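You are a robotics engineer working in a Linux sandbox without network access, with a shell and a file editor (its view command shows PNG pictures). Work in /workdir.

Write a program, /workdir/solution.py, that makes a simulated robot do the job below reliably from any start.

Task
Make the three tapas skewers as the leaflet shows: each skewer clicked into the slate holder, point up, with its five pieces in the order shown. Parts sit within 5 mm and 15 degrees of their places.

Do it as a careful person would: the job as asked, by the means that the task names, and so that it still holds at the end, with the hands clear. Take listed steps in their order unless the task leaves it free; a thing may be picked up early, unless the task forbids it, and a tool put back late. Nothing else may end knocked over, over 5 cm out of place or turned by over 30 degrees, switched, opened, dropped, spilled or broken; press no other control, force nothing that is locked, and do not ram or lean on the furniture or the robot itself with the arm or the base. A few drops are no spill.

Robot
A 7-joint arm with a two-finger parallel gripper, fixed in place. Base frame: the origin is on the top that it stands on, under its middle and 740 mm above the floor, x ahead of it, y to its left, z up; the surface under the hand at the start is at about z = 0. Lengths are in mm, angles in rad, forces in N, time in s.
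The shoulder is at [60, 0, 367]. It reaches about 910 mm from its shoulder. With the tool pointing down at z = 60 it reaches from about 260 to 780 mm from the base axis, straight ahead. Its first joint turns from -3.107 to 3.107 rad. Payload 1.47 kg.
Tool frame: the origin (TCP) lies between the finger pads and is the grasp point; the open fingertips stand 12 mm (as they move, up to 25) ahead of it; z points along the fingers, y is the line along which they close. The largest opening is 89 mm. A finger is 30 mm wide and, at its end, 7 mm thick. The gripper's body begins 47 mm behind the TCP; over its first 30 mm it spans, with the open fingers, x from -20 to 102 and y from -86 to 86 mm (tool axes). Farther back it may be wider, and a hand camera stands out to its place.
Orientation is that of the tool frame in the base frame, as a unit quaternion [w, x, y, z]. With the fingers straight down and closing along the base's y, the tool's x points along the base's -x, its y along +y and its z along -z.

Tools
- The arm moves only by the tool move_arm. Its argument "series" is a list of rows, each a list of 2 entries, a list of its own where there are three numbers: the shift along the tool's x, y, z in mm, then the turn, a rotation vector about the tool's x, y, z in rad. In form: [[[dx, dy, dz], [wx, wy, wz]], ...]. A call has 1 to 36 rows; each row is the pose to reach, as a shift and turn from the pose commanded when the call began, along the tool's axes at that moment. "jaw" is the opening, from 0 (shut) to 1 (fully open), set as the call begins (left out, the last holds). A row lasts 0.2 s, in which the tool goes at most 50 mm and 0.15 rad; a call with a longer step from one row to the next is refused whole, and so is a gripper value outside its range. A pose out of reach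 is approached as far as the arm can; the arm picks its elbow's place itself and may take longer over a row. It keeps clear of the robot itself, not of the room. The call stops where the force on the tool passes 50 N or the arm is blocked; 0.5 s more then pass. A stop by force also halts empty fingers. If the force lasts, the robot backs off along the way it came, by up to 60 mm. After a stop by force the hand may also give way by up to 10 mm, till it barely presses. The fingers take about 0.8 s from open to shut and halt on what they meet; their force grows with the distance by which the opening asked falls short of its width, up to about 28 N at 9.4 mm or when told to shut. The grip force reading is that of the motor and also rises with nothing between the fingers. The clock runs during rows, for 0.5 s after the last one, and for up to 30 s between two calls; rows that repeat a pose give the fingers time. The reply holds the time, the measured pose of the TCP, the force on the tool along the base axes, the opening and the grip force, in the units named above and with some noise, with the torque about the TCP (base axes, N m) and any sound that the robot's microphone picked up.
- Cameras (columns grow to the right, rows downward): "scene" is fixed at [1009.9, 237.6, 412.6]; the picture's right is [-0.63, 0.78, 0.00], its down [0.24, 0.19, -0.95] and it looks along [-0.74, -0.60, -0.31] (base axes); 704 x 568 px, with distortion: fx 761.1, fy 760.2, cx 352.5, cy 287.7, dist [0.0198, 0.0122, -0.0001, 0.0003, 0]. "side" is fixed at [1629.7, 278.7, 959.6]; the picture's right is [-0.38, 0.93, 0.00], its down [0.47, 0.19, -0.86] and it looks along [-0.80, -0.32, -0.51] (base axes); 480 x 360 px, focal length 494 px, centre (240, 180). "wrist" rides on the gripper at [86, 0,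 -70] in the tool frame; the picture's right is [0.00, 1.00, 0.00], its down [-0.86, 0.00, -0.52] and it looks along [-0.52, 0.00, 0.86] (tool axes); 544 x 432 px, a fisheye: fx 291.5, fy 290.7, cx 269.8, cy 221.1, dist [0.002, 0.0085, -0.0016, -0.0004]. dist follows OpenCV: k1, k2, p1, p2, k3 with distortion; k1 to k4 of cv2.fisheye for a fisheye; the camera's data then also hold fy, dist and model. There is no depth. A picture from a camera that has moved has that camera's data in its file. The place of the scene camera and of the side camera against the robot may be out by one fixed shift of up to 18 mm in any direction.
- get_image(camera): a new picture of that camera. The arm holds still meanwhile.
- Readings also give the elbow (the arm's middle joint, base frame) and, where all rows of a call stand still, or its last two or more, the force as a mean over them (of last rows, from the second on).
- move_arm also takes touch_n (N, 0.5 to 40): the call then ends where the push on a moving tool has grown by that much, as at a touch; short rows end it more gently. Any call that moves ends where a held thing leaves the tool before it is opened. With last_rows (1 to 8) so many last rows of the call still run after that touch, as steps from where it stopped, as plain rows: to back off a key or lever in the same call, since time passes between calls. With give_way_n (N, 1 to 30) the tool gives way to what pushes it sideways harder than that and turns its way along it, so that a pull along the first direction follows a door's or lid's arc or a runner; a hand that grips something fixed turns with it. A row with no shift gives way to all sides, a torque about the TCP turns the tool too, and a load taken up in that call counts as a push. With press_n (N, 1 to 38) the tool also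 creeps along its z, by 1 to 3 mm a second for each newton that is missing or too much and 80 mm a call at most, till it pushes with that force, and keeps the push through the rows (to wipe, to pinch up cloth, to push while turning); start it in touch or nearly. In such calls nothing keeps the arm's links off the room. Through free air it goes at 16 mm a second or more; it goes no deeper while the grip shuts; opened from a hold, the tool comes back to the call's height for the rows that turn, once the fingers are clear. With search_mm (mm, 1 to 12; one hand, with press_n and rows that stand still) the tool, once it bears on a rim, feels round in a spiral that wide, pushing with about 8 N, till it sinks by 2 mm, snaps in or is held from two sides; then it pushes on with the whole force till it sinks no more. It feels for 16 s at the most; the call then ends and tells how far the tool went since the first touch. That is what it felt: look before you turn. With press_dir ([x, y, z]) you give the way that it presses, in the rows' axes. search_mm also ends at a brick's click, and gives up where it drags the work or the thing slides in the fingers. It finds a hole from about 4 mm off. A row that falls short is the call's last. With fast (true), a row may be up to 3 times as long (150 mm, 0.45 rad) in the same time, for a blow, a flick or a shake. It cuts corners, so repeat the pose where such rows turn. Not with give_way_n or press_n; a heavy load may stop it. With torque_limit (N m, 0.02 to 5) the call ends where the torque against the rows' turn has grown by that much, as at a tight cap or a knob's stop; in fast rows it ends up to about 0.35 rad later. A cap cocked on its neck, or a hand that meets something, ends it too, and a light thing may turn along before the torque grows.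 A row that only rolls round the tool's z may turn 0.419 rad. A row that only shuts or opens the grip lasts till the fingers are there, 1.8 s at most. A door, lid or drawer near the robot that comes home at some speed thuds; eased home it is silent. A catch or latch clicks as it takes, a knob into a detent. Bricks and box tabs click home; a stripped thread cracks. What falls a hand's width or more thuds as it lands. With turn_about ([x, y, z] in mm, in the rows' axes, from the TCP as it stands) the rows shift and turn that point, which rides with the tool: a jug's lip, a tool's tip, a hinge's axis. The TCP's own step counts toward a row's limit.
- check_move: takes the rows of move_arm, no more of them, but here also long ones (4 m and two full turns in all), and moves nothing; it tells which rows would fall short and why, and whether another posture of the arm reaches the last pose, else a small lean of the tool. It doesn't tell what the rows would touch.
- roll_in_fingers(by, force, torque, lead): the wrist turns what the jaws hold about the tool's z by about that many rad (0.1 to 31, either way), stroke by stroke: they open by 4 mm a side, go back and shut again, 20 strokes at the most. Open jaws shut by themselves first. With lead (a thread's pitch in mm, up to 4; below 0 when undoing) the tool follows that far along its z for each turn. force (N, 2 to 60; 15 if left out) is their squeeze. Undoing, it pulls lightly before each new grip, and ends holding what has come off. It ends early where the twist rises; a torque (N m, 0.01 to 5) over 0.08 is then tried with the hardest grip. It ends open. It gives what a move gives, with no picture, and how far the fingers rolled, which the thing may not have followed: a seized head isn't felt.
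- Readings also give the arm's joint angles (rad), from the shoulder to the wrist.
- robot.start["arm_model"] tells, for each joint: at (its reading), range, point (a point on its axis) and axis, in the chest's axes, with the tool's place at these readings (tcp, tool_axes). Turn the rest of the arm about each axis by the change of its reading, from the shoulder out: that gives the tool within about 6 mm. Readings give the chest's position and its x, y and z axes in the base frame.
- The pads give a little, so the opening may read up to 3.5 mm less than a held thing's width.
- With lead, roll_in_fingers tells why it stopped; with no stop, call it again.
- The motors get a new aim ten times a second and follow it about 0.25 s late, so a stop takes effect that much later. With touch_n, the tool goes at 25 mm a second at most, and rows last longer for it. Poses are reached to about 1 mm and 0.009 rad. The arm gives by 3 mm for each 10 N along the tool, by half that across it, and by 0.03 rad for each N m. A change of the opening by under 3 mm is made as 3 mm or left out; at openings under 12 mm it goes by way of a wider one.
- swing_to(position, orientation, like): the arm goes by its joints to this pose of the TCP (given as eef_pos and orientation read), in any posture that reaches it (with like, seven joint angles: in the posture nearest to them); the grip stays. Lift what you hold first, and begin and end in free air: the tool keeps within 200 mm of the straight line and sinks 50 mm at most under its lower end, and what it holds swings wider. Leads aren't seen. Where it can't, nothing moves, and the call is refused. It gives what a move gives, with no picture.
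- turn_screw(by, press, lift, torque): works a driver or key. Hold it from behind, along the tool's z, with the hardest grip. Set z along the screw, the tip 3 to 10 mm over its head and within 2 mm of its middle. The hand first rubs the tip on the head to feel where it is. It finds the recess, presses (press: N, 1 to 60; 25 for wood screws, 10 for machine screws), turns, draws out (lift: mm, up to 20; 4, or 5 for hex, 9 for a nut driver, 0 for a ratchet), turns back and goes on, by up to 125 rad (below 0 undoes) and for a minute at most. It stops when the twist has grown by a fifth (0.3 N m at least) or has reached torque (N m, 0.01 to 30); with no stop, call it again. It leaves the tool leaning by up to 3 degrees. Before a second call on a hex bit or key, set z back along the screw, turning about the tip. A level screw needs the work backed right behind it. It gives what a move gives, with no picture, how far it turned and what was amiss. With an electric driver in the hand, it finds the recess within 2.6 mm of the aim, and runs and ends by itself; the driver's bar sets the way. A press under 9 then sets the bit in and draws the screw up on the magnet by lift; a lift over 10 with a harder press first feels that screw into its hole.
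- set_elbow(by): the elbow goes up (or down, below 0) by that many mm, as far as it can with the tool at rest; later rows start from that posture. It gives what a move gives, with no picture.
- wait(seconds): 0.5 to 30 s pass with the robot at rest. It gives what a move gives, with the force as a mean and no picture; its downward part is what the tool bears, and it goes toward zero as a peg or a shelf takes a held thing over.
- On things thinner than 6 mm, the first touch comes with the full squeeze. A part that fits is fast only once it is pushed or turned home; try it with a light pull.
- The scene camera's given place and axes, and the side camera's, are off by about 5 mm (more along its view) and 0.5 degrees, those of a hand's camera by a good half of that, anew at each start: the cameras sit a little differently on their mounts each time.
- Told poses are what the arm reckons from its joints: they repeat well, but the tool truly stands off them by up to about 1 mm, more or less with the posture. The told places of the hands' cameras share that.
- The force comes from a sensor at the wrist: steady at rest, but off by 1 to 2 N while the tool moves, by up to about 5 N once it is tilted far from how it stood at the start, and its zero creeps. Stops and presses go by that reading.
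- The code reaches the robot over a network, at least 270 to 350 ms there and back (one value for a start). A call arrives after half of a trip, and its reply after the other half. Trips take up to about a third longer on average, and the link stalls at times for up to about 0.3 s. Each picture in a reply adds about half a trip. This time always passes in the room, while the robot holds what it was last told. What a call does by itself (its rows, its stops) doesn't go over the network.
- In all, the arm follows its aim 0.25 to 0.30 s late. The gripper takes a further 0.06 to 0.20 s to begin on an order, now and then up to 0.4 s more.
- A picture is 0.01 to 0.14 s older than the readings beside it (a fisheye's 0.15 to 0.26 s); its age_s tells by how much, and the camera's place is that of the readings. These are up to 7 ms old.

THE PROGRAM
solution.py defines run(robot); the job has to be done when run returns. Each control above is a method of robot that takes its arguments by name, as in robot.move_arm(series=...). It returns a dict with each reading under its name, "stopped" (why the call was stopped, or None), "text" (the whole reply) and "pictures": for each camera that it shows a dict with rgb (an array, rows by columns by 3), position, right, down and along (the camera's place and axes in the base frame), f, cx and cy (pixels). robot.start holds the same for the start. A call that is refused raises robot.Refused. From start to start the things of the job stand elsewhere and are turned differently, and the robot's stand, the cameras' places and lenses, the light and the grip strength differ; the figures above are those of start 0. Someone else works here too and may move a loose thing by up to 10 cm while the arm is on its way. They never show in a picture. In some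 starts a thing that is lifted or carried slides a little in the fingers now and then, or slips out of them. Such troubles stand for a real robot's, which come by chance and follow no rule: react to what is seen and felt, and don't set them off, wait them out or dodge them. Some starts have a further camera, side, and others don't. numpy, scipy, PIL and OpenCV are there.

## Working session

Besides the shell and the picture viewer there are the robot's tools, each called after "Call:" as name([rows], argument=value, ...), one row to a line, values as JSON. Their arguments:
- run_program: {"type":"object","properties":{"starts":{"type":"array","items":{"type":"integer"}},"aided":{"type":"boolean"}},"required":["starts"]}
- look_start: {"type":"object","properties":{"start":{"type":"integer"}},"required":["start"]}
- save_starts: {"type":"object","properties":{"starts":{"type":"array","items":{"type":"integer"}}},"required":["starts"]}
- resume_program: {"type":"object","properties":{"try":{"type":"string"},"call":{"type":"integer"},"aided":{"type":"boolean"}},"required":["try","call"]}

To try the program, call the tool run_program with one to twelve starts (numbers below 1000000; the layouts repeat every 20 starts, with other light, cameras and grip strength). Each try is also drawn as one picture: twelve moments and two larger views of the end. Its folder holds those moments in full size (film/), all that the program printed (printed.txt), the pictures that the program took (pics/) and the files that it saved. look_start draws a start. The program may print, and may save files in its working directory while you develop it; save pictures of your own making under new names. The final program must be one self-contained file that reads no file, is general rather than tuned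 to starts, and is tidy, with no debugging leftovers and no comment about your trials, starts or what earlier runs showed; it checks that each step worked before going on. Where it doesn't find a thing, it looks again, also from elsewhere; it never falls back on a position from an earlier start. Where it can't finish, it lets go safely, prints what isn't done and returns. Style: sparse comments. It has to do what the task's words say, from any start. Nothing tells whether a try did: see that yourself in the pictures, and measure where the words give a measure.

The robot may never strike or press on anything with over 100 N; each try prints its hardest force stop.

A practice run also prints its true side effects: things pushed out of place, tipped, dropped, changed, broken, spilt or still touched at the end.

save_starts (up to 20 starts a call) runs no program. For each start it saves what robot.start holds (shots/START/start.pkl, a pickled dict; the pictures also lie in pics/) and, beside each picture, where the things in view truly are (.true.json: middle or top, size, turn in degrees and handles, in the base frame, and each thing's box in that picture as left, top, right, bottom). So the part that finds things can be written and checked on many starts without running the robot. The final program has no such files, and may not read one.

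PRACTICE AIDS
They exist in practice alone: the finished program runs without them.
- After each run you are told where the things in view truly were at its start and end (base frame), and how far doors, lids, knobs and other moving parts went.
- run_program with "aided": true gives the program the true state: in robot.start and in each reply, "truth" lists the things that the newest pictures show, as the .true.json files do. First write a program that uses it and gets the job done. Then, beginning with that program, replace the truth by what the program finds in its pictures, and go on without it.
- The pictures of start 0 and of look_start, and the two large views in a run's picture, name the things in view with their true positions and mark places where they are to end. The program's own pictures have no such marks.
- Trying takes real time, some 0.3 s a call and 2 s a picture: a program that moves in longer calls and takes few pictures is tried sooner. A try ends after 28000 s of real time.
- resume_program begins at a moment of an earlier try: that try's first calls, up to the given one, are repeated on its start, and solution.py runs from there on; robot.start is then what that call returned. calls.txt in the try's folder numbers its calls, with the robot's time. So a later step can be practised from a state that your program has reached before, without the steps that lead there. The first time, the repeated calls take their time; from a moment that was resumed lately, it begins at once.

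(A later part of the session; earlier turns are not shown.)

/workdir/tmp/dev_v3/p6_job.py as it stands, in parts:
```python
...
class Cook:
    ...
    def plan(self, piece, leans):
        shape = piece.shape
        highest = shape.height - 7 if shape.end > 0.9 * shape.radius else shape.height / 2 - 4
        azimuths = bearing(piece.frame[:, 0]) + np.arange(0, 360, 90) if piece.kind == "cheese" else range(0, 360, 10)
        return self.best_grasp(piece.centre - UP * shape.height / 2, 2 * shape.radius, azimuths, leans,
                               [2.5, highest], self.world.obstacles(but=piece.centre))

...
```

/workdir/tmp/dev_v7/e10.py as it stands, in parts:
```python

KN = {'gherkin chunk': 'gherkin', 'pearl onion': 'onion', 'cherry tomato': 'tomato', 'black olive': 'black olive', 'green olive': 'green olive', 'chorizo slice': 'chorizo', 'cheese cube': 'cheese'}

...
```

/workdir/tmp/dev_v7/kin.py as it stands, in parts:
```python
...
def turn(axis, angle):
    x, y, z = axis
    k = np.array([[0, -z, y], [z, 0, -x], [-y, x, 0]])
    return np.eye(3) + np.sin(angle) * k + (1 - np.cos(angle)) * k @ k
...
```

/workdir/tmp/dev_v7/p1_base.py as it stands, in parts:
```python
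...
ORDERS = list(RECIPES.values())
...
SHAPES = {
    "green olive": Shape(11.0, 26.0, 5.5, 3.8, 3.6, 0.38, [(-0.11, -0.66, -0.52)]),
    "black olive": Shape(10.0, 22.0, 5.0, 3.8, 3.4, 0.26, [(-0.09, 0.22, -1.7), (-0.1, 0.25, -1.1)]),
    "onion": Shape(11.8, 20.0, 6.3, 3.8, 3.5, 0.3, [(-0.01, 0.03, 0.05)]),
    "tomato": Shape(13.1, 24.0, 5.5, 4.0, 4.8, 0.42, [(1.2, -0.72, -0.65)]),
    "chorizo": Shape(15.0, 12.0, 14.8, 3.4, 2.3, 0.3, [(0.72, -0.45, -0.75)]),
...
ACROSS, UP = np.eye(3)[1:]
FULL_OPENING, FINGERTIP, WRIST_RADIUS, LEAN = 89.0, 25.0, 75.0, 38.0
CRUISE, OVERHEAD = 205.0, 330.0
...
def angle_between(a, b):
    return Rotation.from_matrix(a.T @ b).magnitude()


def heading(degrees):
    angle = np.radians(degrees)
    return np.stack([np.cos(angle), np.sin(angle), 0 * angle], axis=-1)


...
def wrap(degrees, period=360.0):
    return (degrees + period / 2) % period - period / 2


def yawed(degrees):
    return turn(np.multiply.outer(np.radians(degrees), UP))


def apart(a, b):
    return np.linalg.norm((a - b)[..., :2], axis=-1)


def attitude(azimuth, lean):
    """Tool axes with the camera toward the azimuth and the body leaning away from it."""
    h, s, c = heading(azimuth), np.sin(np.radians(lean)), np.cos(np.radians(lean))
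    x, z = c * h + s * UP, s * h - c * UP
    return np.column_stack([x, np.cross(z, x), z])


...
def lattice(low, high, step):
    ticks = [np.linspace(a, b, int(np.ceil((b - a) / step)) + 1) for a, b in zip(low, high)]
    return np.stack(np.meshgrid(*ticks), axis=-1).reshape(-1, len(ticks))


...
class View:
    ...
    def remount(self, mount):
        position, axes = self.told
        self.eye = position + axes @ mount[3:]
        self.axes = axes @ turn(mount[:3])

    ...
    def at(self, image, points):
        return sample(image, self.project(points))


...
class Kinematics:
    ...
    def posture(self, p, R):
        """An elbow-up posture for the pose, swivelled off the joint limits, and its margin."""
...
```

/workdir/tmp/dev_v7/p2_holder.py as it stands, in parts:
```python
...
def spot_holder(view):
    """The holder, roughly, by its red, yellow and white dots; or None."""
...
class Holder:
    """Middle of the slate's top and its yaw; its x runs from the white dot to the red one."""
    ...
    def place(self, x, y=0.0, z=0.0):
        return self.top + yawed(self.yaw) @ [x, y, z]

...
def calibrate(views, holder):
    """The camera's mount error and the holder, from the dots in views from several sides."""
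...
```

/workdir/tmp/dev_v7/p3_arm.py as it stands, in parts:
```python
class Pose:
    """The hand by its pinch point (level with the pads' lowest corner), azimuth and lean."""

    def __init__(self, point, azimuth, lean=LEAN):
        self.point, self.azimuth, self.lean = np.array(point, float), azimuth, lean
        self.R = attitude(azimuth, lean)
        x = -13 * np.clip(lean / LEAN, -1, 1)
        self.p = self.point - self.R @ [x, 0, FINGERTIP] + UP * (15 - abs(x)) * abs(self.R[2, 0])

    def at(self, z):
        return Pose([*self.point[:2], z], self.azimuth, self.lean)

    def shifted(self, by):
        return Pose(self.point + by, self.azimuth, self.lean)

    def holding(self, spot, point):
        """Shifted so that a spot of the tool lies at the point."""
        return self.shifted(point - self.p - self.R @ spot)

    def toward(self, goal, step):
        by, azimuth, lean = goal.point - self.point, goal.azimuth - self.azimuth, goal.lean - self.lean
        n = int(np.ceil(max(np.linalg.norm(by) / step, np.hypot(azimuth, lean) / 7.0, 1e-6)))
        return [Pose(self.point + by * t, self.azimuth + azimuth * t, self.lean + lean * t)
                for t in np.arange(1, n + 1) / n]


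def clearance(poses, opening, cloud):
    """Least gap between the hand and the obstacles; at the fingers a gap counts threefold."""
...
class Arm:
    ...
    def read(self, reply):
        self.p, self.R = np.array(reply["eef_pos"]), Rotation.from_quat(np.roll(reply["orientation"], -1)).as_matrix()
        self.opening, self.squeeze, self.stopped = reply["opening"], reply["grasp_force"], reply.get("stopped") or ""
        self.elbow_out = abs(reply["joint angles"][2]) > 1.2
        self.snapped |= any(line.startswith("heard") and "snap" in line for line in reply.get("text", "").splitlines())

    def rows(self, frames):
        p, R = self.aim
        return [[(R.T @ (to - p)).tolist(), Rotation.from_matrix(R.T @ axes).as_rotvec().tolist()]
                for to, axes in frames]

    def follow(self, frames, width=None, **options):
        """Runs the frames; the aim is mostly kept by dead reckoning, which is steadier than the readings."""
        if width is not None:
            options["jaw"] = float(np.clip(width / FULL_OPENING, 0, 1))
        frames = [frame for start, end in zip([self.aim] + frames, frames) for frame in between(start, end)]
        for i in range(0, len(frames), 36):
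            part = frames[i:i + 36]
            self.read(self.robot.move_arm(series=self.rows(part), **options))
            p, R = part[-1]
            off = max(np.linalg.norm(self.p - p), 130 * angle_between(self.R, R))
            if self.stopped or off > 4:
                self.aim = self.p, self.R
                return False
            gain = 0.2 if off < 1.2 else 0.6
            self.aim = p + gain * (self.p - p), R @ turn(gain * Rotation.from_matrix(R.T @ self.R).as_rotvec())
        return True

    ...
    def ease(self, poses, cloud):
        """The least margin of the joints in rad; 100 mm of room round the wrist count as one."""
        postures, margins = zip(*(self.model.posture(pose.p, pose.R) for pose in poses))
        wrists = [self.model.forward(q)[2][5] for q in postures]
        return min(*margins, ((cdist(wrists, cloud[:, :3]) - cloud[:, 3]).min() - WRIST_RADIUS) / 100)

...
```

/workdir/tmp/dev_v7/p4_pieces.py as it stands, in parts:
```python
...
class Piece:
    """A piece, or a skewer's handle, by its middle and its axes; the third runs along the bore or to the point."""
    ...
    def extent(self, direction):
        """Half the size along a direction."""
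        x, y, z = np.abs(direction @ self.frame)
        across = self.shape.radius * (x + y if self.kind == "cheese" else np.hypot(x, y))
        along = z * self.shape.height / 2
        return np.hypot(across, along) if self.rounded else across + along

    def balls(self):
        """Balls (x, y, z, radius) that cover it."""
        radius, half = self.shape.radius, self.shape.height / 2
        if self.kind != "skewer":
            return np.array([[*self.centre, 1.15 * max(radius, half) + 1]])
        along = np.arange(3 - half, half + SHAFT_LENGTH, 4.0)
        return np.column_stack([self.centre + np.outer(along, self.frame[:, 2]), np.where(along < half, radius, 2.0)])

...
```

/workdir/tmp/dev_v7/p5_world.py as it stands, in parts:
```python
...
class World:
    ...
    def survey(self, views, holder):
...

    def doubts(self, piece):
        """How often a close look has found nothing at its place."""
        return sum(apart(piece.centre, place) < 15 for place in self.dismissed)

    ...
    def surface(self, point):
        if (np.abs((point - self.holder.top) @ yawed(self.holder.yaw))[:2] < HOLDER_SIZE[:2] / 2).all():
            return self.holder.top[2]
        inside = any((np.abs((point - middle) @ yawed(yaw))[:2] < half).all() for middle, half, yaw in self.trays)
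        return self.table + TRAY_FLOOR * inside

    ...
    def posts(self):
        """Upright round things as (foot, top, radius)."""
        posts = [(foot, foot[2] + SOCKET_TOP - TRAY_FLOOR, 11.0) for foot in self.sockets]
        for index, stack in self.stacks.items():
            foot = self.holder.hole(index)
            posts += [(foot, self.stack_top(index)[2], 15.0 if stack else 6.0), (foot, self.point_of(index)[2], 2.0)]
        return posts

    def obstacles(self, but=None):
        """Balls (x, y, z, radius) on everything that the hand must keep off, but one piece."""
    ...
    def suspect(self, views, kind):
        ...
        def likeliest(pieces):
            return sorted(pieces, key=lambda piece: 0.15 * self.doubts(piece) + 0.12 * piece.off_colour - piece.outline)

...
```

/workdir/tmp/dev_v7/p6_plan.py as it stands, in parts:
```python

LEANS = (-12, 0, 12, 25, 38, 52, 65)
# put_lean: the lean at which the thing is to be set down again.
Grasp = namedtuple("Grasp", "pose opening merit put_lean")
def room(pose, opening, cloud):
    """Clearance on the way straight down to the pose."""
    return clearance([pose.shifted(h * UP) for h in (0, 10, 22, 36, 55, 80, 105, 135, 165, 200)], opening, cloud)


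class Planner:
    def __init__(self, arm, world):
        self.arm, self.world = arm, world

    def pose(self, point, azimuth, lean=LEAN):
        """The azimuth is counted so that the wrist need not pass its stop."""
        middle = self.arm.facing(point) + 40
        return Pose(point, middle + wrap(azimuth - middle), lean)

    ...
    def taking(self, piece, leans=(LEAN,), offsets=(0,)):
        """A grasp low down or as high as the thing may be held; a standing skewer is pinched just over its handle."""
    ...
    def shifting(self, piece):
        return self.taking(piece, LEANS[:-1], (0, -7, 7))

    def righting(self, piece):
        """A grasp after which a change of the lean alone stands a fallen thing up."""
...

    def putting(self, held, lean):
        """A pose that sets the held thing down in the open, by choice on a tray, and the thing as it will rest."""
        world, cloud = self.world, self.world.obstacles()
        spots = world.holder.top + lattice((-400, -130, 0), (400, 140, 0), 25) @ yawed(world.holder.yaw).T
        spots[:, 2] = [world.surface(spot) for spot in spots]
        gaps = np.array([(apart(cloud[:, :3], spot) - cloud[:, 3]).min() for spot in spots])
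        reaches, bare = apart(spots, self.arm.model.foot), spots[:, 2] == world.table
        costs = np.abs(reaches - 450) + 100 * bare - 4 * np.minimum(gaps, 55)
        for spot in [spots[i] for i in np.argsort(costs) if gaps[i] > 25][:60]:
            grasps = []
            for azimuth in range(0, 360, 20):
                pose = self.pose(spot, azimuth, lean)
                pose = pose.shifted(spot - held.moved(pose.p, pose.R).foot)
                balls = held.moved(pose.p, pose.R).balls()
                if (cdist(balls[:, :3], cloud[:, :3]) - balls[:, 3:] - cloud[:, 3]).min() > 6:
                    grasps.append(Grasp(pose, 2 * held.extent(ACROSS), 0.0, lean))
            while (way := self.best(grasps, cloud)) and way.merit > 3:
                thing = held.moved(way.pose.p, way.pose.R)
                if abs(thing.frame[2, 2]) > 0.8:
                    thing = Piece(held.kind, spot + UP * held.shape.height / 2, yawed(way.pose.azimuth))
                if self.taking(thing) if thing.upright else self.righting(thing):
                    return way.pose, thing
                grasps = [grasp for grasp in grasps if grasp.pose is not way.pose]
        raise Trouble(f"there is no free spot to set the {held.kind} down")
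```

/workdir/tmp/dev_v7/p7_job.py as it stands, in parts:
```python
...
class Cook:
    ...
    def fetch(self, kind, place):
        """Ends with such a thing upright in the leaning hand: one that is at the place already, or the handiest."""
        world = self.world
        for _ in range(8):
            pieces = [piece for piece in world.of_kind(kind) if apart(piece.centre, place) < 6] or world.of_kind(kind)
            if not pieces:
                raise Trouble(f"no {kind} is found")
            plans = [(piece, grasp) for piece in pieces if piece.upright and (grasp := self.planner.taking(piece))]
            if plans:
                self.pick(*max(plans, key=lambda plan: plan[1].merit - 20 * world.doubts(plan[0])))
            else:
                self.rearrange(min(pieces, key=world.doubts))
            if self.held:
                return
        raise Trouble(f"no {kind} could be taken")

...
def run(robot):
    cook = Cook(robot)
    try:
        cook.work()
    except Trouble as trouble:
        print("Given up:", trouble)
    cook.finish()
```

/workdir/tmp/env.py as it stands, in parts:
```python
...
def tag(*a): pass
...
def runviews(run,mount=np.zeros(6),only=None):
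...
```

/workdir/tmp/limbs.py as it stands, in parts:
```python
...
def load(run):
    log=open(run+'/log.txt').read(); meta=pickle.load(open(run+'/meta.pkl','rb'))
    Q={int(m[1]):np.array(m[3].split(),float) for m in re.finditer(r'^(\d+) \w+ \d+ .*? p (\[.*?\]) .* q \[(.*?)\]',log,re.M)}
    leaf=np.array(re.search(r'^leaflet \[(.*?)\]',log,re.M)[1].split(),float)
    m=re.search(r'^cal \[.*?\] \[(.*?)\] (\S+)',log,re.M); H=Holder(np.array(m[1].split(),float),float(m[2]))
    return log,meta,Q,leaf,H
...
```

```bash
cd /workdir && python - <<'E'
import json,glob
for s in range(20):
    t=json.load(open(f'shots/{s}/pics/000_scene.true.json'))['things']
    h=[x for x in t if 'holder' in x['name']]
    print(s,[(x['centre'],x['yaw']) for x in h], end=' | ')
E
cat > tmp/reach.py <<'E'
exec(open('/workdir/tmp/env.py').read())
class Fake:
    def __init__(s,n): s.start=pickle.load(open(f'/workdir/shots/{n}/start.pkl','rb')); s.Refused=KeyError
def setup(run):
    f=f'/workdir/tmp/w_{run}.pkl'
    cook=Cook(Fake(int(run.split('start')[1])%20)); w=cook.world
    if not os.path.exists(f):
        V=[v for v in runviews(run,only=lambda i,m:i<12) if v.tag.startswith('survey')][:7]
        m,h=calibrate(V,spot_holder(V[0]))
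        table = h.top + lattice((-90, 65, -32), (90, 100, -32), 8) @ yawed(h.yaw).T
        white=np.median(np.vstack([v.at(v.rgb, table)[v.at(v.free, table) > 0.99] for v in V]),axis=0)
        for v in V: v.remount(m); v.white=white
        w.survey(V,h)
        pickle.dump((h.top,h.yaw,w.table,w.leaflet,w.trays,w.sockets,[(p.kind,p.centre) for p in w.pieces]),open(f,'wb'))
    top,yaw,w.table,w.leaflet,w.trays,w.sockets,P=pickle.load(open(f,'rb'))
    w.holder=Holder(top,yaw); w.pieces=[Piece(k,c) for k,c in P if k!='skewer']
    return cook
def fill(w,layers): w.stacks={i:ORDERS[i][:layers] for i in range(3)}
def put(w,kind,x,y,lying=None):
    c=w.holder.place(x,y); z=w.surface(c); s=SHAPES[kind]
    if lying is None: return Piece(kind,[*c[:2],z+s.height/2])
    return Piece(kind,[*c[:2],z+s.radius],yawed(lying)@turn([0,np.pi/2,0]))
def fits(w,p):
    for foot,top,r in w.posts():
        if apart(foot,p.centre)<p.shape.radius+6.5: return False
    return True
E
cat > tmp/r1.py <<'E'
exec(open('/workdir/tmp/reach.py').read())
cook=setup(sys.argv[1]); w,pl=cook.world,cook.planner
w.pieces=[]
for kind,layers,lying in [('gherkin',2,None),('green olive',3,30)]:
    fill(w,layers); print(kind,layers,lying); t=time.time()
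    for y in range(-40,41,10):
        row=''
        for x in range(0,101,9):
            p=put(w,kind,x,y,lying)
            if not fits(w,p): row+=' o'; continue
            w.pieces=[p]
            row+=' T' if p.upright and pl.taking(p) else ' R' if not p.upright and pl.righting(p) else ' s' if pl.shifting(p) else ' #'
        print('%4d'%y,row,flush=True)
    print(time.time()-t)
E
timeout 560 python tmp/r1.py 045_start110
```

```text
0 [([275.0, -280.0, 16.0], 180.0)] | 1 [([275.0, -280.0, 16.0], 180.0)] | 2 [([275.0, -280.0, 16.0], 180.0)] | 3 [([325.0, -330.0, 16.0], 180.0)] | 4 [([275.0, -280.0, 16.0], 180.0)] | 5 [([275.0, -280.0, 16.0], -180.0)] | 6 [([275.0, -280.0, 16.0], 180.0)] | 7 [([275.0, -280.0, 16.0], 180.0)] | 8 [([275.0, -280.0, 16.0], 180.0)] | 9 [([175.0, -330.0, 16.0], 180.0)] | 10 [([175.0, -280.0, 16.0], 180.0)] | 11 [([225.0, -280.0, 16.0], 180.0)] | 12 [([275.0, -280.0, 16.0], 180.0)] | 13 [([275.0, -280.0, 16.0], 180.0)] | 14 [([275.0, -280.0, 16.0], 180.0)] | 15 [([325.0, -280.0, 16.0], 180.0)] | 16 [([225.0, -330.0, 16.0], 180.0)] | 17 [([325.0, -280.0, 16.0], 180.0)] | 18 [([275.0, -280.0, 16.0], 180.0)] | 19 [([275.0, -280.0, 16.0], 180.0)] | gherkin 2 None
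 -40  T T T T T T T T T T T T
 -30  s s s s T T T s s s T T
 -20  # # # # # # # # # # # s
 -10  o o # # # # # o o o # s
   0  o o o # # # o o o o # s
  10  o o # # # # # o o o # s
  20  # # # # # # # # # # s s
  30  # # # s # # # # # s T T
  40  # s T s T T s s T T T T
107.44423007965088
green olive 3 30
 -40  # # s R s s s s s s R R
 -30  # # # # # # # # # # s R
 -20  # # # # # # # # # # # #
 -10  o o # # # # # o o o # #
   0  o o # # # # o o o o # #
  10  o o # # # # # o o o # R
  20  # # # # # # # # # # # R
  30  # # # # # # # # # # R R
  40  # # # # # R R # R R R R
15.176753997802734
```

```bash
cd /workdir && cat > tmp/r2.py <<'E'
exec(open('/workdir/tmp/reach.py').read())
cook=setup(sys.argv[1]); w,pl=cook.world,cook.planner
w.pieces=[]
rng=np.random.default_rng(0)
for kind,layers,lying in [('tomato',3,None),('green olive',3,1)]:
    fill(w,layers); print(kind,layers,lying); t=time.time()
    for y in [-175,-160,-145,-130,-115,-100,-80,-60,60,75,90,110,130,150,170,200]:
        row=''
        for x in range(-240,241,40):
            p=put(w,kind,x,y,lying and rng.uniform(0,180))
            w.pieces=[]
            c=w.obstacles()
            if (np.linalg.norm(c[:,:3]-p.centre,axis=1)-c[:,3]).min()<9 or (np.abs(p.centre[:2]-[10,0])<[155,142]).all(): row+=' o'; continue
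            w.pieces=[p]
            row+=' T' if p.upright and pl.taking(p) else ' R' if not p.upright and pl.righting(p) else ' s' if pl.shifting(p) else ' #'
        print('%4d'%y,row,flush=True)
    print(time.time()-t)
E
(OMP_NUM_THREADS=1 timeout 560 python tmp/r2.py 045_start110 > tmp/r2a.txt &  OMP_NUM_THREADS=1 timeout 560 python tmp/r2.py 045_start115 > tmp/r2b.txt; wait); paste tmp/r2a.txt tmp/r2b.txt
```

```text
tomato 3 None	tomato 3 None
-175  # o o o o o o o o o o o #	-175  # o o o o o o o o o o o #
-160  o o o o o o o o o o o o o	-160  o o o o o o o o o o o o o
-145  T T T T s s T T T s T T T	-145  T T T T T s T T T T T T T
-130  T T T T T T T T T T T T T	-130  T T T T T T T T T T T T T
-115  T T T T T T T T T T T o T	-115  T T T T T T T T T T T o T
-100  T T T T T T T T T T T o T	-100  T T T T T T T T T T T o T
 -80  T T T T T T T T T T T T T	 -80  T T T T T T T T T T T T T
 -60  T T T T s s s s s T T T T	 -60  T T T T s s s s s T T T T
  60  T T T # # # # # # T T T T	  60  T T T # # # # # s T T T T
  75  T T T T # s T T T T T T T	  75  T T T T T T T T T T T T T
  90  T T T T s s T T T T T T T	  90  T T T T T T T T T T T T T
 110  T T T # s s T T T T T T T	 110  T T T T T T T T T T T T T
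 130  T T T # # # T T T T T T T	 130  T T T T T T T T T T T T T
 150  o o o o o o T T T T o o o	 150  o o T T T T T T T T o o o
 170  o o o o o o s T T T T T T	 170  o o o T T T T T T T T T T
 200  o o o o o o s T T T T T T	 200  o o # T T T T T T T T T T
76.88080406188965	60.89366841316223
green olive 3 1	green olive 3 1
-175  # o o o o o o o o o o o #	-175  # o o o o o o o o o o o #
-160  o o o o o o o o o o o o o	-160  o o o o o o o o o o o o o
-145  s s s # R s s s s # s s s	-145  s s s # s s s s s # s s s
-130  s s s s s s s R s s s s R	-130  R s s s s s s R s s s s R
-115  R R s s s s s R s s R o s	-115  R R s R s R R R R s R o s
-100  s R R s R s R s R s s o R	-100  s R R s R s R s R s s o R
 -80  R s s s s R s R R s R s R	 -80  R s s s s R s R R s R s R
 -60  R R R # s # s # # # R R R	 -60  R R s # s # s # # # R R R
  60  R R s # # # # # # # R R R	  60  R R s # # # # # # # R R R
  75  R s R # # # # R s s R R R	  75  R s R s # s # R R s R R R
  90  R R s # s # s s R s s R R	  90  s s s s R R s s R s s R R
 110  s R s # s # R R R s R R R	 110  s R s R R R R R R s s R R
 130  # # # # # # s R R # s R R	 130  # # s R R R R R R s s R R
 150  o o o o o o s R R s o o o	 150  o o # s R R R R R R o o o
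 170  o o o o o o s s R R R s s	 170  o o o R R R R R R R R s s
 200  o o o o o o # s R R R R R	 200  o o # R R R R R R R R R R
30.039795875549316	28.25543189048767
```

```bash
cd /workdir && cat > tmp/r3.py <<'E'
exec(open('/workdir/tmp/reach.py').read())
cook=setup(sys.argv[1]); w,pl=cook.world,cook.planner
w.pieces=[]; fill(w,3)
print(w.holder.top,w.holder.yaw,w.leaflet,w.trays,w.sockets)
p=put(w,'tomato',0,60); w.pieces=[p]; cloud=w.obstacles(but=p); print(len(cloud))
for az in (90,270):
  for lean in (-25,-12,0,12,25,38):
    for off in (0,7,-7):
        pose=pl.pose(p.foot+2.5*UP+off*heading(az),az,lean)
        print(az,lean,off,round(room(pose,34,cloud),1),round(cook.arm.ease([pose],cloud),2),round(cook.arm.ease([pose.at(CRUISE)],cloud),2),cook.arm.model.posture(pose.p,pose.R)[0],cook.arm.model.posture(pose.at(CRUISE).p,pose.R)[0])
print(cook.arm.model.low,cook.arm.model.high)
E
python tmp/r3.py 045_start115
```

```text
[ 325.3  -279.79   32.42] -0.029938166960335758 [ 324.21 -445.99   -0.09] [(array([ 600.3 , -280.79,    0.  ]), array([135., 161.]), -0.0), (array([  49.3 , -278.79,    0.  ]), array([163., 136.]), 90.0)] [array([ 520.21, -384.83,    4.42]), array([ 600.33, -384.69,    4.42]), array([ 680.35, -384.59,    4.42])]
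3582
90 -25 0 0.0 -0.04 0.15 [ 0.05  0.56 -0.65  2.49 -2.01  0.06 -0.05] [-0.46 -0.41 -0.08  2.8  -0.71  0.64 -1.55]
90 -25 7 10.4 -0.04 0.14 [ 0.08  0.56 -0.65  2.5  -2.    0.06 -0.04] [-0.43 -0.42 -0.08  2.81 -0.72  0.66 -1.53]
90 -25 -7 0.0 -0.03 0.16 [ 0.01  0.56 -0.63  2.48 -2.02  0.07 -0.07] [-0.49 -0.4  -0.07  2.79 -0.71  0.62 -1.56]
90 -12 0 0.0 -0.24 0.22 [-0.14  0.5  -0.55  2.7  -0.62 -0.14 -1.56] [-0.59 -0.36 -0.03  2.73 -0.29  0.67 -1.96]
90 -12 7 10.5 -0.24 0.21 [-0.1   0.5  -0.56  2.71 -0.64 -0.14 -1.53] [-0.57 -0.38 -0.03  2.74 -0.3   0.68 -1.94]
90 -12 -7 0.0 -0.23 0.23 [-0.17  0.5  -0.53  2.68 -0.61 -0.13 -1.59] [-0.61 -0.35 -0.03  2.72 -0.29  0.66 -1.98]
90 0 0 -2.8 -0.04 0.32 [-0.69  0.43  0.    2.65  0.    0.06 -2.26] [-0.69 -0.27  0.    2.63  0.    0.79 -2.26]
90 0 7 0.9 -0.05 0.31 [-0.68  0.42  0.    2.66  0.    0.05 -2.25] [-0.68 -0.29  0.    2.64  0.    0.79 -2.25]
90 0 -7 -3.5 -0.03 0.34 [-0.71  0.44  0.    2.63  0.    0.07 -2.28] [-0.71 -0.26  0.    2.61  0.    0.79 -2.28]
90 12 0 -11.7 0.23 0.46 [-0.88  0.45  0.14  2.53  0.29  0.33 -2.61] [-0.81 -0.17  0.03  2.49  0.19  0.97 -2.47]
90 12 7 -13.1 0.22 0.44 [-0.87  0.44  0.14  2.54  0.3   0.32 -2.61] [-0.79 -0.18  0.03  2.51  0.19  0.97 -2.46]
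90 12 -7 -10.2 0.24 0.47 [-0.89  0.45  0.13  2.51  0.28  0.34 -2.61] [-0.82 -0.15  0.03  2.48  0.18  0.97 -2.48]
90 25 0 -15.0 0.38 0.45 [-1.14  0.54  0.29  2.37  0.23  0.6  -2.65] [-0.94 -0.02  0.07  2.34  0.3   1.18 -2.6 ]
90 25 7 -15.0 0.39 0.46 [-1.13  0.53  0.29  2.39  0.25  0.59 -2.65] [-0.93 -0.04  0.07  2.36  0.31  1.18 -2.6 ]
90 25 -7 -15.0 0.37 0.44 [-1.15  0.55  0.28  2.35  0.22  0.62 -2.65] [-0.95 -0.    0.07  2.32  0.3   1.19 -2.61]
90 38 0 -15.0 0.31 0.38 [-1.33  0.69  0.39  2.18  0.16  0.87 -2.65] [-1.09  0.15  0.15  2.18  0.36  1.39 -2.68]
90 38 7 -15.0 0.28 0.38 [-1.32  0.68  0.4   2.21  0.17  0.85 -2.65] [-1.07  0.13  0.14  2.2   0.37  1.38 -2.68]
90 38 -7 -15.0 0.34 0.38 [-1.33  0.7   0.39  2.16  0.15  0.88 -2.65] [-1.12  0.17  0.17  2.16  0.35  1.39 -2.68]
270 -25 0 -15.0 0.38 0.61 [-0.97  0.52  0.13  2.36  0.38  0.63  0.38] [-0.94 -0.02  0.07  2.34  0.3   1.18  0.54]
270 -25 7 -15.0 0.37 0.63 [-0.98  0.53  0.13  2.34  0.37  0.64  0.38] [-0.95 -0.    0.07  2.32  0.29  1.19  0.53]
270 -25 -7 -15.0 0.39 0.59 [-0.96  0.51  0.14  2.38  0.39  0.62  0.38] [-0.93 -0.04  0.07  2.36  0.31  1.18  0.54]
270 -12 0 -7.5 0.23 0.46 [-0.88  0.45  0.14  2.53  0.29  0.33  0.53] [-0.81 -0.17  0.03  2.49  0.19  0.97  0.67]
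270 -12 7 -8.2 0.24 0.47 [-0.89  0.45  0.13  2.51  0.28  0.34  0.53] [-0.82 -0.15  0.03  2.48  0.18  0.97  0.66]
270 -12 -7 -2.3 0.22 0.44 [-0.87  0.44  0.14  2.54  0.3   0.32  0.54] [-0.79 -0.18  0.03  2.51  0.19  0.97  0.69]
270 0 0 -2.0 -0.04 0.32 [-0.69  0.43  0.    2.65  0.    0.06  0.88] [-0.69 -0.27  0.    2.63  0.    0.79  0.88]
270 0 7 -2.0 -0.03 0.34 [-0.71  0.44  0.    2.63  0.    0.07  0.86] [-0.71 -0.26  0.    2.61  0.    0.79  0.86]
270 0 -7 -8.0 -0.05 0.31 [-0.68  0.42  0.    2.66  0.    0.05  0.9 ] [-0.68 -0.29  0.    2.64  0.    0.79  0.9 ]
270 12 0 -3.7 -0.24 0.22 [-0.14  0.5  -0.55  2.7  -0.62 -0.14  1.58] [-0.59 -0.36 -0.03  2.73 -0.29  0.67  1.18]
270 12 7 -3.1 -0.23 0.23 [-0.17  0.5  -0.53  2.68 -0.61 -0.13  1.55] [-0.61 -0.35 -0.03  2.72 -0.29  0.66  1.16]
270 12 -7 -2.2 -0.24 0.21 [-0.1   0.5  -0.56  2.71 -0.64 -0.14  1.62] [-0.57 -0.38 -0.03  2.74 -0.3   0.68  1.2 ]
270 25 0 -2.0 0.29 0.15 [-0.75  0.43  0.11  2.57 -1.88  0.41  2.77] [-0.46 -0.41 -0.08  2.8  -0.71  0.64  1.6 ]
270 25 7 -2.0 0.29 0.16 [-0.75  0.43  0.09  2.56 -1.89  0.39  2.76] [-0.49 -0.4  -0.07  2.79 -0.71  0.62  1.58]
270 25 -7 -2.0 0.28 0.14 [-0.74  0.42  0.12  2.58 -1.87  0.42  2.78] [-0.43 -0.42 -0.08  2.81 -0.72  0.66  1.62]
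270 38 0 0.0 0.15 0.11 [-1.    0.52  0.51  2.62 -1.95  0.86  2.91] [-0.33 -0.4  -0.08  2.84 -1.08  0.73  2.  ]
270 38 7 0.0 0.16 0.12 [-1.04  0.53  0.53  2.62 -1.97  0.86  2.89] [-0.37 -0.39 -0.07  2.83 -1.09  0.71  1.99]
270 38 -7 1.7 0.13 0.11 [-0.95  0.51  0.49  2.63 -1.93  0.85  2.92] [-0.3  -0.42 -0.09  2.84 -1.07  0.75  2.01]
[-3.05 -2.02 -3.05 -0.05 -3.05 -1.66 -3.05] [3.05 2.06 3.05 3.16 3.05 3.11 3.05]
```

```bash
cd /workdir && python - <<'E'
import re
def sub(f,a,b):
    s=open(f).read(); assert s.count(a)==1,(f,a,s.count(a)); open(f,'w').write(s.replace(a,b))
f='dev/p3_arm.py'
sub(f,'''    """The hand by its pinch point (level with the pads' lowest corner), azimuth and lean."""

    def __init__(self, point, azimuth, lean=LEAN):
        self.point, self.azimuth, self.lean = np.array(point, float), azimuth, lean
        self.R = attitude(azimuth, lean)
        x = -13 * np.clip(lean / LEAN, -1, 1)
        self.p = self.point - self.R @ [x, 0, FINGERTIP] + UP * (15 - abs(x)) * abs(self.R[2, 0])

    def at(self, z):
        return Pose([*self.point[:2], z], self.azimuth, self.lean)

    def shifted(self, by):
        return Pose(self.point + by, self.azimuth, self.lean)
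''','''    """The hand by its pinch point (level with the pads' lowest corner), azimuth, lean and sideways tilt."""

    def __init__(self, point, azimuth, lean=LEAN, tilt=0.0):
        self.point, self.angles = np.array(point, float), np.array([azimuth, lean, tilt], float)
        self.azimuth, self.lean = azimuth, lean
        self.R = turn(np.radians(tilt) * heading(azimuth)) @ attitude(azimuth, lean)
        x = -13 * np.clip(lean / LEAN, -1, 1)
        self.p = self.point - self.R @ [x, 0, FINGERTIP] + UP * (np.abs(self.R[2]) @ [15 - abs(x), 7, 0])

    def at(self, z):
        return Pose([*self.point[:2], z], *self.angles)

    def shifted(self, by):
        return Pose(self.point + by, *self.angles)
''')
sub(f,'''        by, azimuth, lean = goal.point - self.point, goal.azimuth - self.azimuth, goal.lean - self.lean
        n = int(np.ceil(max(np.linalg.norm(by) / step, np.hypot(azimuth, lean) / 7.0, 1e-6)))
        return [Pose(self.point + by * t, self.azimuth + azimuth * t, self.lean + lean * t)
                for t in np.arange(1, n + 1) / n]
''','''        by, angles = goal.point - self.point, goal.angles - self.angles
        n = int(np.ceil(max(np.linalg.norm(by) / step, np.linalg.norm(angles) / 7.0, 1e-6)))
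        return [Pose(self.point + by * t, *self.angles + angles * t) for t in np.arange(1, n + 1) / n]
''')
sub(f,'''            p, R = part[-1]
            off =''','''            if "left the tool" in self.stopped and self.feels():
                self.aim = self.p, self.R
                done = i + np.argmin([np.linalg.norm(self.p - p) + 200 * angle_between(self.R, R) for p, R in part])
                return self.follow(frames[done + 1:] or frames[-1:], **options)
            p, R = part[-1]
            off =''')
sub(f,'''    def rows(self, frames):''','''    def feels(self):
        return self.squeeze > 0.6 and self.opening > 1.5

    def rows(self, frames):''')

f='dev/p6_plan.py'
sub(f,'''    def pose(self, point, azimuth, lean=LEAN):''','''    def pose(self, point, azimuth, lean=LEAN, tilt=0.0):''')
sub(f,'''middle + wrap(azimuth - middle), lean)''','''middle + wrap(azimuth - middle), lean, tilt)''')
sub(f,'''    def putting(self, held, lean):
        """A pose that sets the held thing down in the open, by choice on a tray, and the thing as it will rest."""
        world, cloud = self.world, self.world.obstacles()
        spots = world.holder.top + lattice((-400, -130, 0), (400, 140, 0), 25) @ yawed(world.holder.yaw).T
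        spots[:, 2] = [world.surface(spot) for spot in spots]
        gaps = np.array([(apart(cloud[:, :3], spot) - cloud[:, 3]).min() for spot in spots])
        reaches, bare = apart(spots, self.arm.model.foot), spots[:, 2] == world.table
        costs = np.abs(reaches - 450) + 100 * bare - 4 * np.minimum(gaps, 55)
        for spot in [spots[i] for i in np.argsort(costs) if gaps[i] > 25][:60]:
''','''    def free_spots(self, cloud):
        """Spots in the open, each with a cost for near neighbours and an awkward reach."""
        world = self.world
        spots = world.holder.top + lattice((-400, -130, 0), (400, 140, 0), 25) @ yawed(world.holder.yaw).T
        spots[:, 2] = [world.surface(spot) for spot in spots]
        gaps = level_gaps(spots, cloud)
        costs = np.abs(apart(spots, self.arm.model.foot) - 450) - 4 * np.minimum(gaps, 55)
        return spots[gaps > 25], costs[gaps > 25]

    def stroke(self, piece, direction, length, cloud):
        """Poses from and to which the back of a shut finger pushes the piece along; or None."""
        way, across, crowd, roomy = heading(direction), heading(direction + 90), np.vstack([cloud, piece.balls()]), []
        behind = piece.foot + 2.5 * UP - way * (piece.extent(way) + 17)
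        for side, lean, tilt, offset in itertools.product((1, -1), LEANS[1:-1], TILTS, range(-12, 13, 3)):
            start = self.pose(behind + offset * across, direction - 90 * side, lean, side * tilt)
            end = start.shifted(way * (length + 10))
            if clearance([end], 0, cloud) > 3 and (gap := clearance(start.toward(end, 5), 0, cloud)) > 3:
                roomy.append((min(gap, 10) - 0.4 * abs(offset) - 0.05 * lean, start, end))
        for _, start, end in sorted(roomy, key=lambda option: -option[0]):
            if room(start, 0, crowd) > 3 and self.arm.ease([start, end, start.at(CRUISE)], cloud) > 0.05:
                return start, end
        return None

    def pushing(self, piece):
        """The stroke that brings a hemmed-in piece nearest to the open, by choice on its own level; or None."""
        world, cloud = self.world, self.world.obstacles(but=piece)
        spots, costs = self.free_spots(cloud)
        higher = cloud[cloud[:, 2] + cloud[:, 3] > piece.foot[2] + 3]
        least_gap = min(level_gaps(piece.centre[None], higher)[0], piece.shape.radius) - 6

        def remoteness(point):
            return (apart(spots, point) + costs / 4).min() + 25 * (abs(world.surface(point) - piece.foot[2]) > 8)

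        pushes = []
        for direction, length in itertools.product(world.holder.yaw + np.arange(0, 360, 15), (12, 20, 30, 40, 55, 70)):
            path = piece.centre + np.outer(np.linspace(0, length, 10), heading(direction))
            gain = remoteness(path[0]) - remoteness(path[-1])
            if gain > 4 and level_gaps(path, higher).min() > least_gap:
                pushes.append((gain, direction, length))
        strokes = (self.stroke(piece, *push, cloud) for _, *push in sorted(pushes, reverse=True))
        return next(filter(None, strokes), None)

    def putting(self, held, lean):
        """A pose that sets the held thing down in the open, by choice on a tray, and the thing as it will rest."""
        cloud = self.world.obstacles()
        spots, costs = self.free_spots(cloud)
        for spot in spots[np.argsort(costs + 100 * (spots[:, 2] == self.world.table))[:60]]:
''')
sub(f,'''LEANS = (-12, 0, 12, 25, 38, 52, 65)
''','''LEANS, TILTS = (-12, 0, 12, 25, 38, 52, 65), (0, 22, 36, 45)
''')
sub(f,'''class Planner:''','''def level_gaps(points, cloud):
    return (cdist(points[:, :2], cloud[:, :2]) - cloud[:, 3]).min(axis=1)


class Planner:''')
E
cat > tmp/r4.py <<'E'
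exec(open('/workdir/tmp/reach.py').read())
cook=setup(sys.argv[1]); w,pl=cook.world,cook.planner
w.pieces=[]; fill(w,2)
P=Pose([0,0,0],0,0,30); print(P.R,P.p)
for x,y in [(27,-14),(35,0),(20,5),(0,25),(0,-25),(35,20),(0,60),(0,-60),(95,0)]:
    p=put(w,'gherkin',x,y); w.pieces=[p]; t=time.time()
    s=pl.pushing(p)
    print(x,y,s and (s[0].angles,(s[0].point-w.holder.top),(s[1].point-s[0].point)),round(time.time()-t,1),flush=True)
E
timeout 500 python tmp/r4.py 045_start110
```

```text
[[ 1.    0.    0.  ]
 [ 0.   -0.87  0.5 ]
 [ 0.   -0.5  -0.87]] [  0.   -12.5   25.15]
27 -14 None 12.4
35 0 (array([-30.08,   0.  , -45.  ]), array([46.94, 26.55,  2.5 ]), array([-15.04, -25.96,   0.  ])) 6.9
20 5 (array([-180.08,   38.  ,   45.  ]), array([23.05, 33.97,  2.5 ]), array([ -0.03, -22.  ,   0.  ])) 7.6
0 25 (array([-105.08,   52.  ,  -45.  ]), array([31.16, 29.04,  2.5 ]), array([-62.76,  16.91,   0.  ])) 10.0
0 -25 (array([89.92, 12.  ,  0.  ]), array([-29.05, -36.96,   2.5 ]), array([80.  , -0.12,  0.  ])) 10.2
35 20 (array([-180.08,   25.  ,   45.  ]), array([35.07, 48.95,  2.5 ]), array([ -0.06, -40.  ,   0.  ])) 4.2
0 60 None 13.9
0 -60 None 16.0
95 0 (array([-180.08,   12.  ,   36.  ]), array([107.04,  28.85,   2.5 ]), array([ -0.12, -80.  ,   0.  ])) 0.4
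```

```bash
cd /workdir && cat > tmp/r5.py <<'E'
exec(open('/workdir/tmp/reach.py').read())
cook=setup(sys.argv[1]); w,pl=cook.world,cook.planner
w.pieces=[]; fill(w,2)
ease=cook.arm.ease
for x,y in [(27,-14),(0,60),(0,-60)]:
    p=put(w,'gherkin',x,y); w.pieces=[p]; cloud=w.obstacles(but=p)
    print(x,y)
    for d in ([60,75,90,105,240,255,270,285] if x else [0,15,30,150,165,180,195,210,330,345]):
        out=[]
        for e in (ease,lambda *a:1):
            cook.arm.ease=e; best=None
            for L in (12,20,30,40,55):
                s=pl.stroke(p,d,L,cloud)
                if not s: break
                best=(L,s[0].angles.round())
            out.append(best)
        print('  ',d,out,flush=True)
E
timeout 550 python tmp/r5.py 045_start110
```

```text
27 -14
   60 [(30, array([-30.,   0.,  36.])), (30, array([-30.,   0.,  36.]))]
   75 [(40, array([-15.,   0.,  36.])), (40, array([-15.,   0.,  36.]))]
   90 [(40, array([-0.,  0., 36.])), (40, array([-0.,  0., 36.]))]
   105 [(30, array([15.,  0., 36.])), (30, array([15.,  0., 36.]))]
   240 [None, None]
   255 [None, (30, array([-15.,   0., -45.]))]
   270 [None, (40, array([-180.,    0.,   45.]))]
   285 [None, (12, array([ 15.,   0., -36.]))]
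0 60
   0 [None, None]
   15 [None, None]
   30 [None, None]
   150 [None, None]
   165 [None, (40, array([75.,  0.,  0.]))]
   180 [(55, array([90.,  0., 22.])), (55, array([90.,  0., 22.]))]
   195 [(55, array([105.,   0.,  45.])), (55, array([105.,   0.,  45.]))]
   210 [(40, array([-60.,  12., -45.])), (40, array([-60.,  12., -45.]))]
   330 [None, (30, array([60.,  0.,  0.]))]
   345 [None, (12, array([-105.,    0.,    0.]))]
0 -60
   0 [(20, array([-90.,   0.,  22.])), (55, array([-90.,   0.,   0.]))]
   15 [(55, array([-75.,   0.,  22.])), (55, array([-75.,   0.,  22.]))]
   30 [(40, array([-60.,  12.,  36.])), (40, array([-60.,  12.,  36.]))]
   150 [(40, array([-120.,   12.,  -36.])), (40, array([-120.,   12.,  -36.]))]
   165 [(55, array([-105.,    0.,  -22.])), (55, array([-105.,    0.,  -22.]))]
   180 [(55, array([-90.,   0., -22.])), (55, array([-90.,   0.,   0.]))]
   195 [None, (55, array([-75.,   0.,   0.]))]
   210 [None, None]
   330 [None, None]
   345 [None, (55, array([-105.,    0.,    0.]))]
```

```bash
cd /workdir && python - <<'E'
def sub(f,a,b):
    s=open(f).read(); assert s.count(a)==1,(f,a,s.count(a)); open(f,'w').write(s.replace(a,b))
f='dev/p6_plan.py'
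sub(f,'''        def remoteness(point):
            return (apart(spots, point) + costs / 4).min() + 25 * (abs(world.surface(point) - piece.foot[2]) > 8)

        pushes = []
        for direction, length in itertools.product(world.holder.yaw + np.arange(0, 360, 15), (12, 20, 30, 40, 55, 70)):
            path = piece.centre + np.outer(np.linspace(0, length, 10), heading(direction))
            gain = remoteness(path[0]) - remoteness(path[-1])
            if gain > 4 and level_gaps(path, higher).min() > least_gap:
                pushes.append((gain, direction, length))
        strokes = (self.stroke(piece, *push, cloud) for _, *push in sorted(pushes, reverse=True))
''','''        pushes = []
        for direction, length in itertools.product(world.holder.yaw + np.arange(0, 360, 15), STROKES):
            path = piece.centre + np.outer(np.linspace(0, length, length // 4), heading(direction))
            if level_gaps(path, higher).min() > least_gap:
                cost = (apart(spots, path[-1]) + costs / 4).min() + 0.6 * max(45 - length, 0) + 0.1 * length
                cost += 25 * (abs(world.surface(path[-1]) - piece.foot[2]) > 8) + 30 * world.doubts(path[-1])
                pushes.append((cost, direction, length))
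        strokes = (self.stroke(piece, *push, cloud) for _, *push in sorted(pushes))
''')
sub(f,'''[0] + 0''','''[0] + 0''') if 0 else None
sub(f,'''least_gap = min(level_gaps(piece.centre[None], higher)[0], piece.shape.radius) - 6

''','''least_gap = min(level_gaps(piece.centre[None], higher)[0], piece.shape.radius) - 6
''')
sub(f,'''LEANS, TILTS = (-12, 0, 12, 25, 38, 52, 65), (0, 22, 36, 45)
''','''LEANS, TILTS, STROKES = (-12, 0, 12, 25, 38, 52, 65), (0, 22, 36, 45), (14, 22, 30, 38, 46, 58, 75, 100, 130)
''')
f='dev/p5_world.py'
sub(f,'''    def doubts(self, piece):
        """How often a close look has found nothing at its place."""
        return sum(apart(piece.centre, place) < 15 for place in self.dismissed)''','''    def doubts(self, point):
        """How often a close look has found nothing to take at this place."""
        return sum(apart(point, place) < 15 for place in self.dismissed)''')
sub(f,'''            return sorted(pieces, key=lambda piece: 0.15 * self.doubts(piece) + 0.12 * piece.off_colour - piece.outline)''',
'''            return sorted(pieces, key=lambda one: 0.15 * self.doubts(one.centre) + 0.12 * one.off_colour - one.outline)''')
f='dev/p7_job.py'
sub(f,'''world.doubts(plan[0])''','''world.doubts(plan[0].centre)''')
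sub(f,'''key=world.doubts)''','''key=lambda piece: world.doubts(piece.centre))''')
E
cat > tmp/r6.py <<'E'
exec(open('/workdir/tmp/reach.py').read())
cook=setup(sys.argv[1]); w,pl=cook.world,cook.planner
rng=np.random.default_rng(int(sys.argv[2])); T=time.time()
def state(p): return 'T' if p.upright and pl.taking(p) else 'R' if not p.upright and pl.righting(p) else 's' if pl.shifting(p) else None
while time.time()-T<float(sys.argv[3]):
    layer=rng.integers(5); index=rng.integers(3); kind=ORDERS[index][layer]
    w.stacks={i:ORDERS[i][:layer+(i<index)] for i in range(3)}; w.dismissed=[]
    x,y=rng.uniform(-110,110),rng.uniform(-75,85); r=SHAPES[kind].radius
    if 43<abs(y)<45+r: continue
    lying=rng.uniform(0,180) if rng.random()<0.6 and kind!='chorizo' else None
    p=put(w,kind,x,y,lying)
    if not fits(w,p): continue
    out=f'{kind:11s} L{layer} {"ly" if lying else "up"} '
    for k in range(6):
        w.pieces=[p]; out+=f'({x:.0f},{y:.0f})'
        if s:=state(p): out+=' '+s; break
        w.dismissed.append(p.centre)
        s=pl.pushing(p)
        if not s: out+=' STUCK'; break
        by=s[1].point-s[0].point; L=np.linalg.norm(by); c=p.centre+by/L*(L-10+2)+[*rng.normal(0,2,2),0]
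        on=w.surface(p.centre)>18
        if on and w.surface(c)<18: c=c+by/L*15
        x,y,_=(c-w.holder.top)@yawed(w.holder.yaw)
        if abs(x)<110 and (45<abs(y)<45+r or not on and abs(y)<45): y=np.sign(y)*(45+r)
        p=put(w,kind,x,y,lying and lying+rng.normal(0,30))
    else: out+=' LONG'
    print(out,flush=True)
E
(OMP_NUM_THREADS=1 OPENBLAS_NUM_THREADS=1 timeout 575 python tmp/r6.py 045_start110 0 480 > tmp/r2a.txt &  OMP_NUM_THREADS=1 OPENBLAS_NUM_THREADS=1 timeout 575 python tmp/r6.py 045_start115 1 480 > tmp/r2b.txt; wait); for f in tmp/r2a.txt tmp/r2b.txt; do wc -l $f; grep -c ')(\|STUCK' $f;  grep ')(\|STUCK' $f; done
```

```text
19 tmp/r2a.txt
9
green olive L3 ly (23,42)(-31,95)(-79,92)(-48,92)(-94,91) s
chorizo     L0 up (32,23)(43,-25) s
onion       L1 ly (33,35)(47,-11)(45,29)(24,-15)(50,9)(57,43) LONG
green olive L4 ly (-90,18)(-63,109)(-47,97)(-21,90) s
chorizo     L0 up (52,39)(14,-25) s
chorizo     L0 up (-51,11)(-54,34)(27,75) s
black olive L3 up (-34,-6)(-16,11) STUCK
chorizo     L0 up (-47,-9)(-16,1)(-7,-19) s
cheese      L1 up (-50,37)(27,34)(40,-12)(17,-5)(26,8)(31,-15) LONG
28 tmp/r2b.txt
14
black olive L4 up (-41,-7)(-23,10)(-39,-17)(-14,-12) STUCK
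gherkin     L2 ly (-43,-2)(-45,-35) R
green olive L2 up (61,23)(209,22) T
tomato      L4 up (-96,28)(-39,129) T
tomato      L2 up (-27,-24)(22,-24)(22,-71) s
green olive L2 ly (-87,26)(-40,105) R
cheese      L1 ly (68,-20)(41,-17)(34,-40) R
green olive L2 up (-10,19)(-41,-14)(-46,-32) T
chorizo     L0 up (57,21)(197,59) T
chorizo     L0 up (43,8)(31,-37) T
tomato      L4 ly (31,-14)(48,-0)(47,-19)(27,5)(25,-13)(29,8) LONG
chorizo     L0 up (-28,1)(-44,-43) T
chorizo     L0 up (64,22)(215,20) T
tomato      L2 ly (-69,33)(10,78) R
```

```bash
cd /workdir && cmp solution.py tmp/final_v7.py && echo "solution.py = v7 final"; cat dev/p6_plan.py | sed -n 85,150p
```

```text
solution.py = v7 final

    def viewing(self, piece, offset):
        """A pose for a close look, with the hand set off by so much ahead and to the left."""
        poses = [(self.pose(piece.foot + yawed(azimuth) @ [*offset, height], azimuth), height)
                 for azimuth in self.arm.facing(piece.foot) + np.arange(0, 181, 30) for height in (50, 120, CRUISE)]
        return self.best([Grasp(pose, FULL_OPENING - 16, -height / 20, LEAN) for pose, height in poses],
                         self.world.obstacles())

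    def free_spots(self, cloud):
        """Spots in the open, each with a cost for near neighbours and an awkward reach."""
        world = self.world
        spots = world.holder.top + lattice((-400, -130, 0), (400, 140, 0), 25) @ yawed(world.holder.yaw).T
        spots[:, 2] = [world.surface(spot) for spot in spots]
        gaps = level_gaps(spots, cloud)
        costs = np.abs(apart(spots, self.arm.model.foot) - 450) - 4 * np.minimum(gaps, 55)
        return spots[gaps > 25], costs[gaps > 25]

    def stroke(self, piece, direction, length, cloud):
        """Poses from and to which the back of a shut finger pushes the piece along; or None."""
        way, across, crowd, roomy = heading(direction), heading(direction + 90), np.vstack([cloud, piece.balls()]), []
        behind = piece.foot + 2.5 * UP - way * (piece.extent(way) + 17)
        for side, lean, tilt, offset in itertools.product((1, -1), LEANS[1:-1], TILTS, range(-12, 13, 3)):
            start = self.pose(behind + offset * across, direction - 90 * side, lean, side * tilt)
            end = start.shifted(way * (length + 10))
            if clearance([end], 0, cloud) > 3 and (gap := clearance(start.toward(end, 5), 0, cloud)) > 3:
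                roomy.append((min(gap, 10) - 0.4 * abs(offset) - 0.05 * lean, start, end))
        for _, start, end in sorted(roomy, key=lambda option: -option[0]):
            if room(start, 0, crowd) > 3 and self.arm.ease([start, end, start.at(CRUISE)], cloud) > 0.05:
                return start, end
        return None

    def pushing(self, piece):
        """The stroke that brings a hemmed-in piece nearest to the open, by choice on its own level; or None."""
        world, cloud = self.world, self.world.obstacles(but=piece)
        spots, costs = self.free_spots(cloud)
        higher = cloud[cloud[:, 2] + cloud[:, 3] > piece.foot[2] + 3]
        least_gap = min(level_gaps(piece.centre[None], higher)[0], piece.shape.radius) - 6
        pushes = []
        for direction, length in itertools.product(world.holder.yaw + np.arange(0, 360, 15), STROKES):
            path = piece.centre + np.outer(np.linspace(0, length, length // 4), heading(direction))
            if level_gaps(path, higher).min() > least_gap:
                cost = (apart(spots, path[-1]) + costs / 4).min() + 0.6 * max(45 - length, 0) + 0.1 * length
                cost += 25 * (abs(world.surface(path[-1]) - piece.foot[2]) > 8) + 30 * world.doubts(path[-1])
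                pushes.append((cost, direction, length))
        strokes = (self.stroke(piece, *push, cloud) for _, *push in sorted(pushes))
        return next(filter(None, strokes), None)

    def putting(self, held, lean):
        """A pose that sets the held thing down in the open, by choice on a tray, and the thing as it will rest."""
        cloud = self.world.obstacles()
        spots, costs = self.free_spots(cloud)
        for spot in spots[np.argsort(costs + 100 * (spots[:, 2] == self.world.table))[:60]]:
            grasps = []
            for azimuth in range(0, 360, 20):
                pose = self.pose(spot, azimuth, lean)
                pose = pose.shifted(spot - held.moved(pose.p, pose.R).foot)
                balls = held.moved(pose.p, pose.R).balls()
                if (cdist(balls[:, :3], cloud[:, :3]) - balls[:, 3:] - cloud[:, 3]).min() > 6:
                    grasps.append(Grasp(pose, 2 * held.extent(ACROSS), 0.0, lean))
            while (way := self.best(grasps, cloud)) and way.merit > 3:
                thing = held.moved(way.pose.p, way.pose.R)
                if abs(thing.frame[2, 2]) > 0.8:
                    thing = Piece(held.kind, spot + UP * held.shape.height / 2, yawed(way.pose.azimuth))
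                if self.taking(thing) if thing.upright else self.righting(thing):
                    return way.pose, thing
                grasps = [grasp for grasp in grasps if grasp.pose is not way.pose]
```

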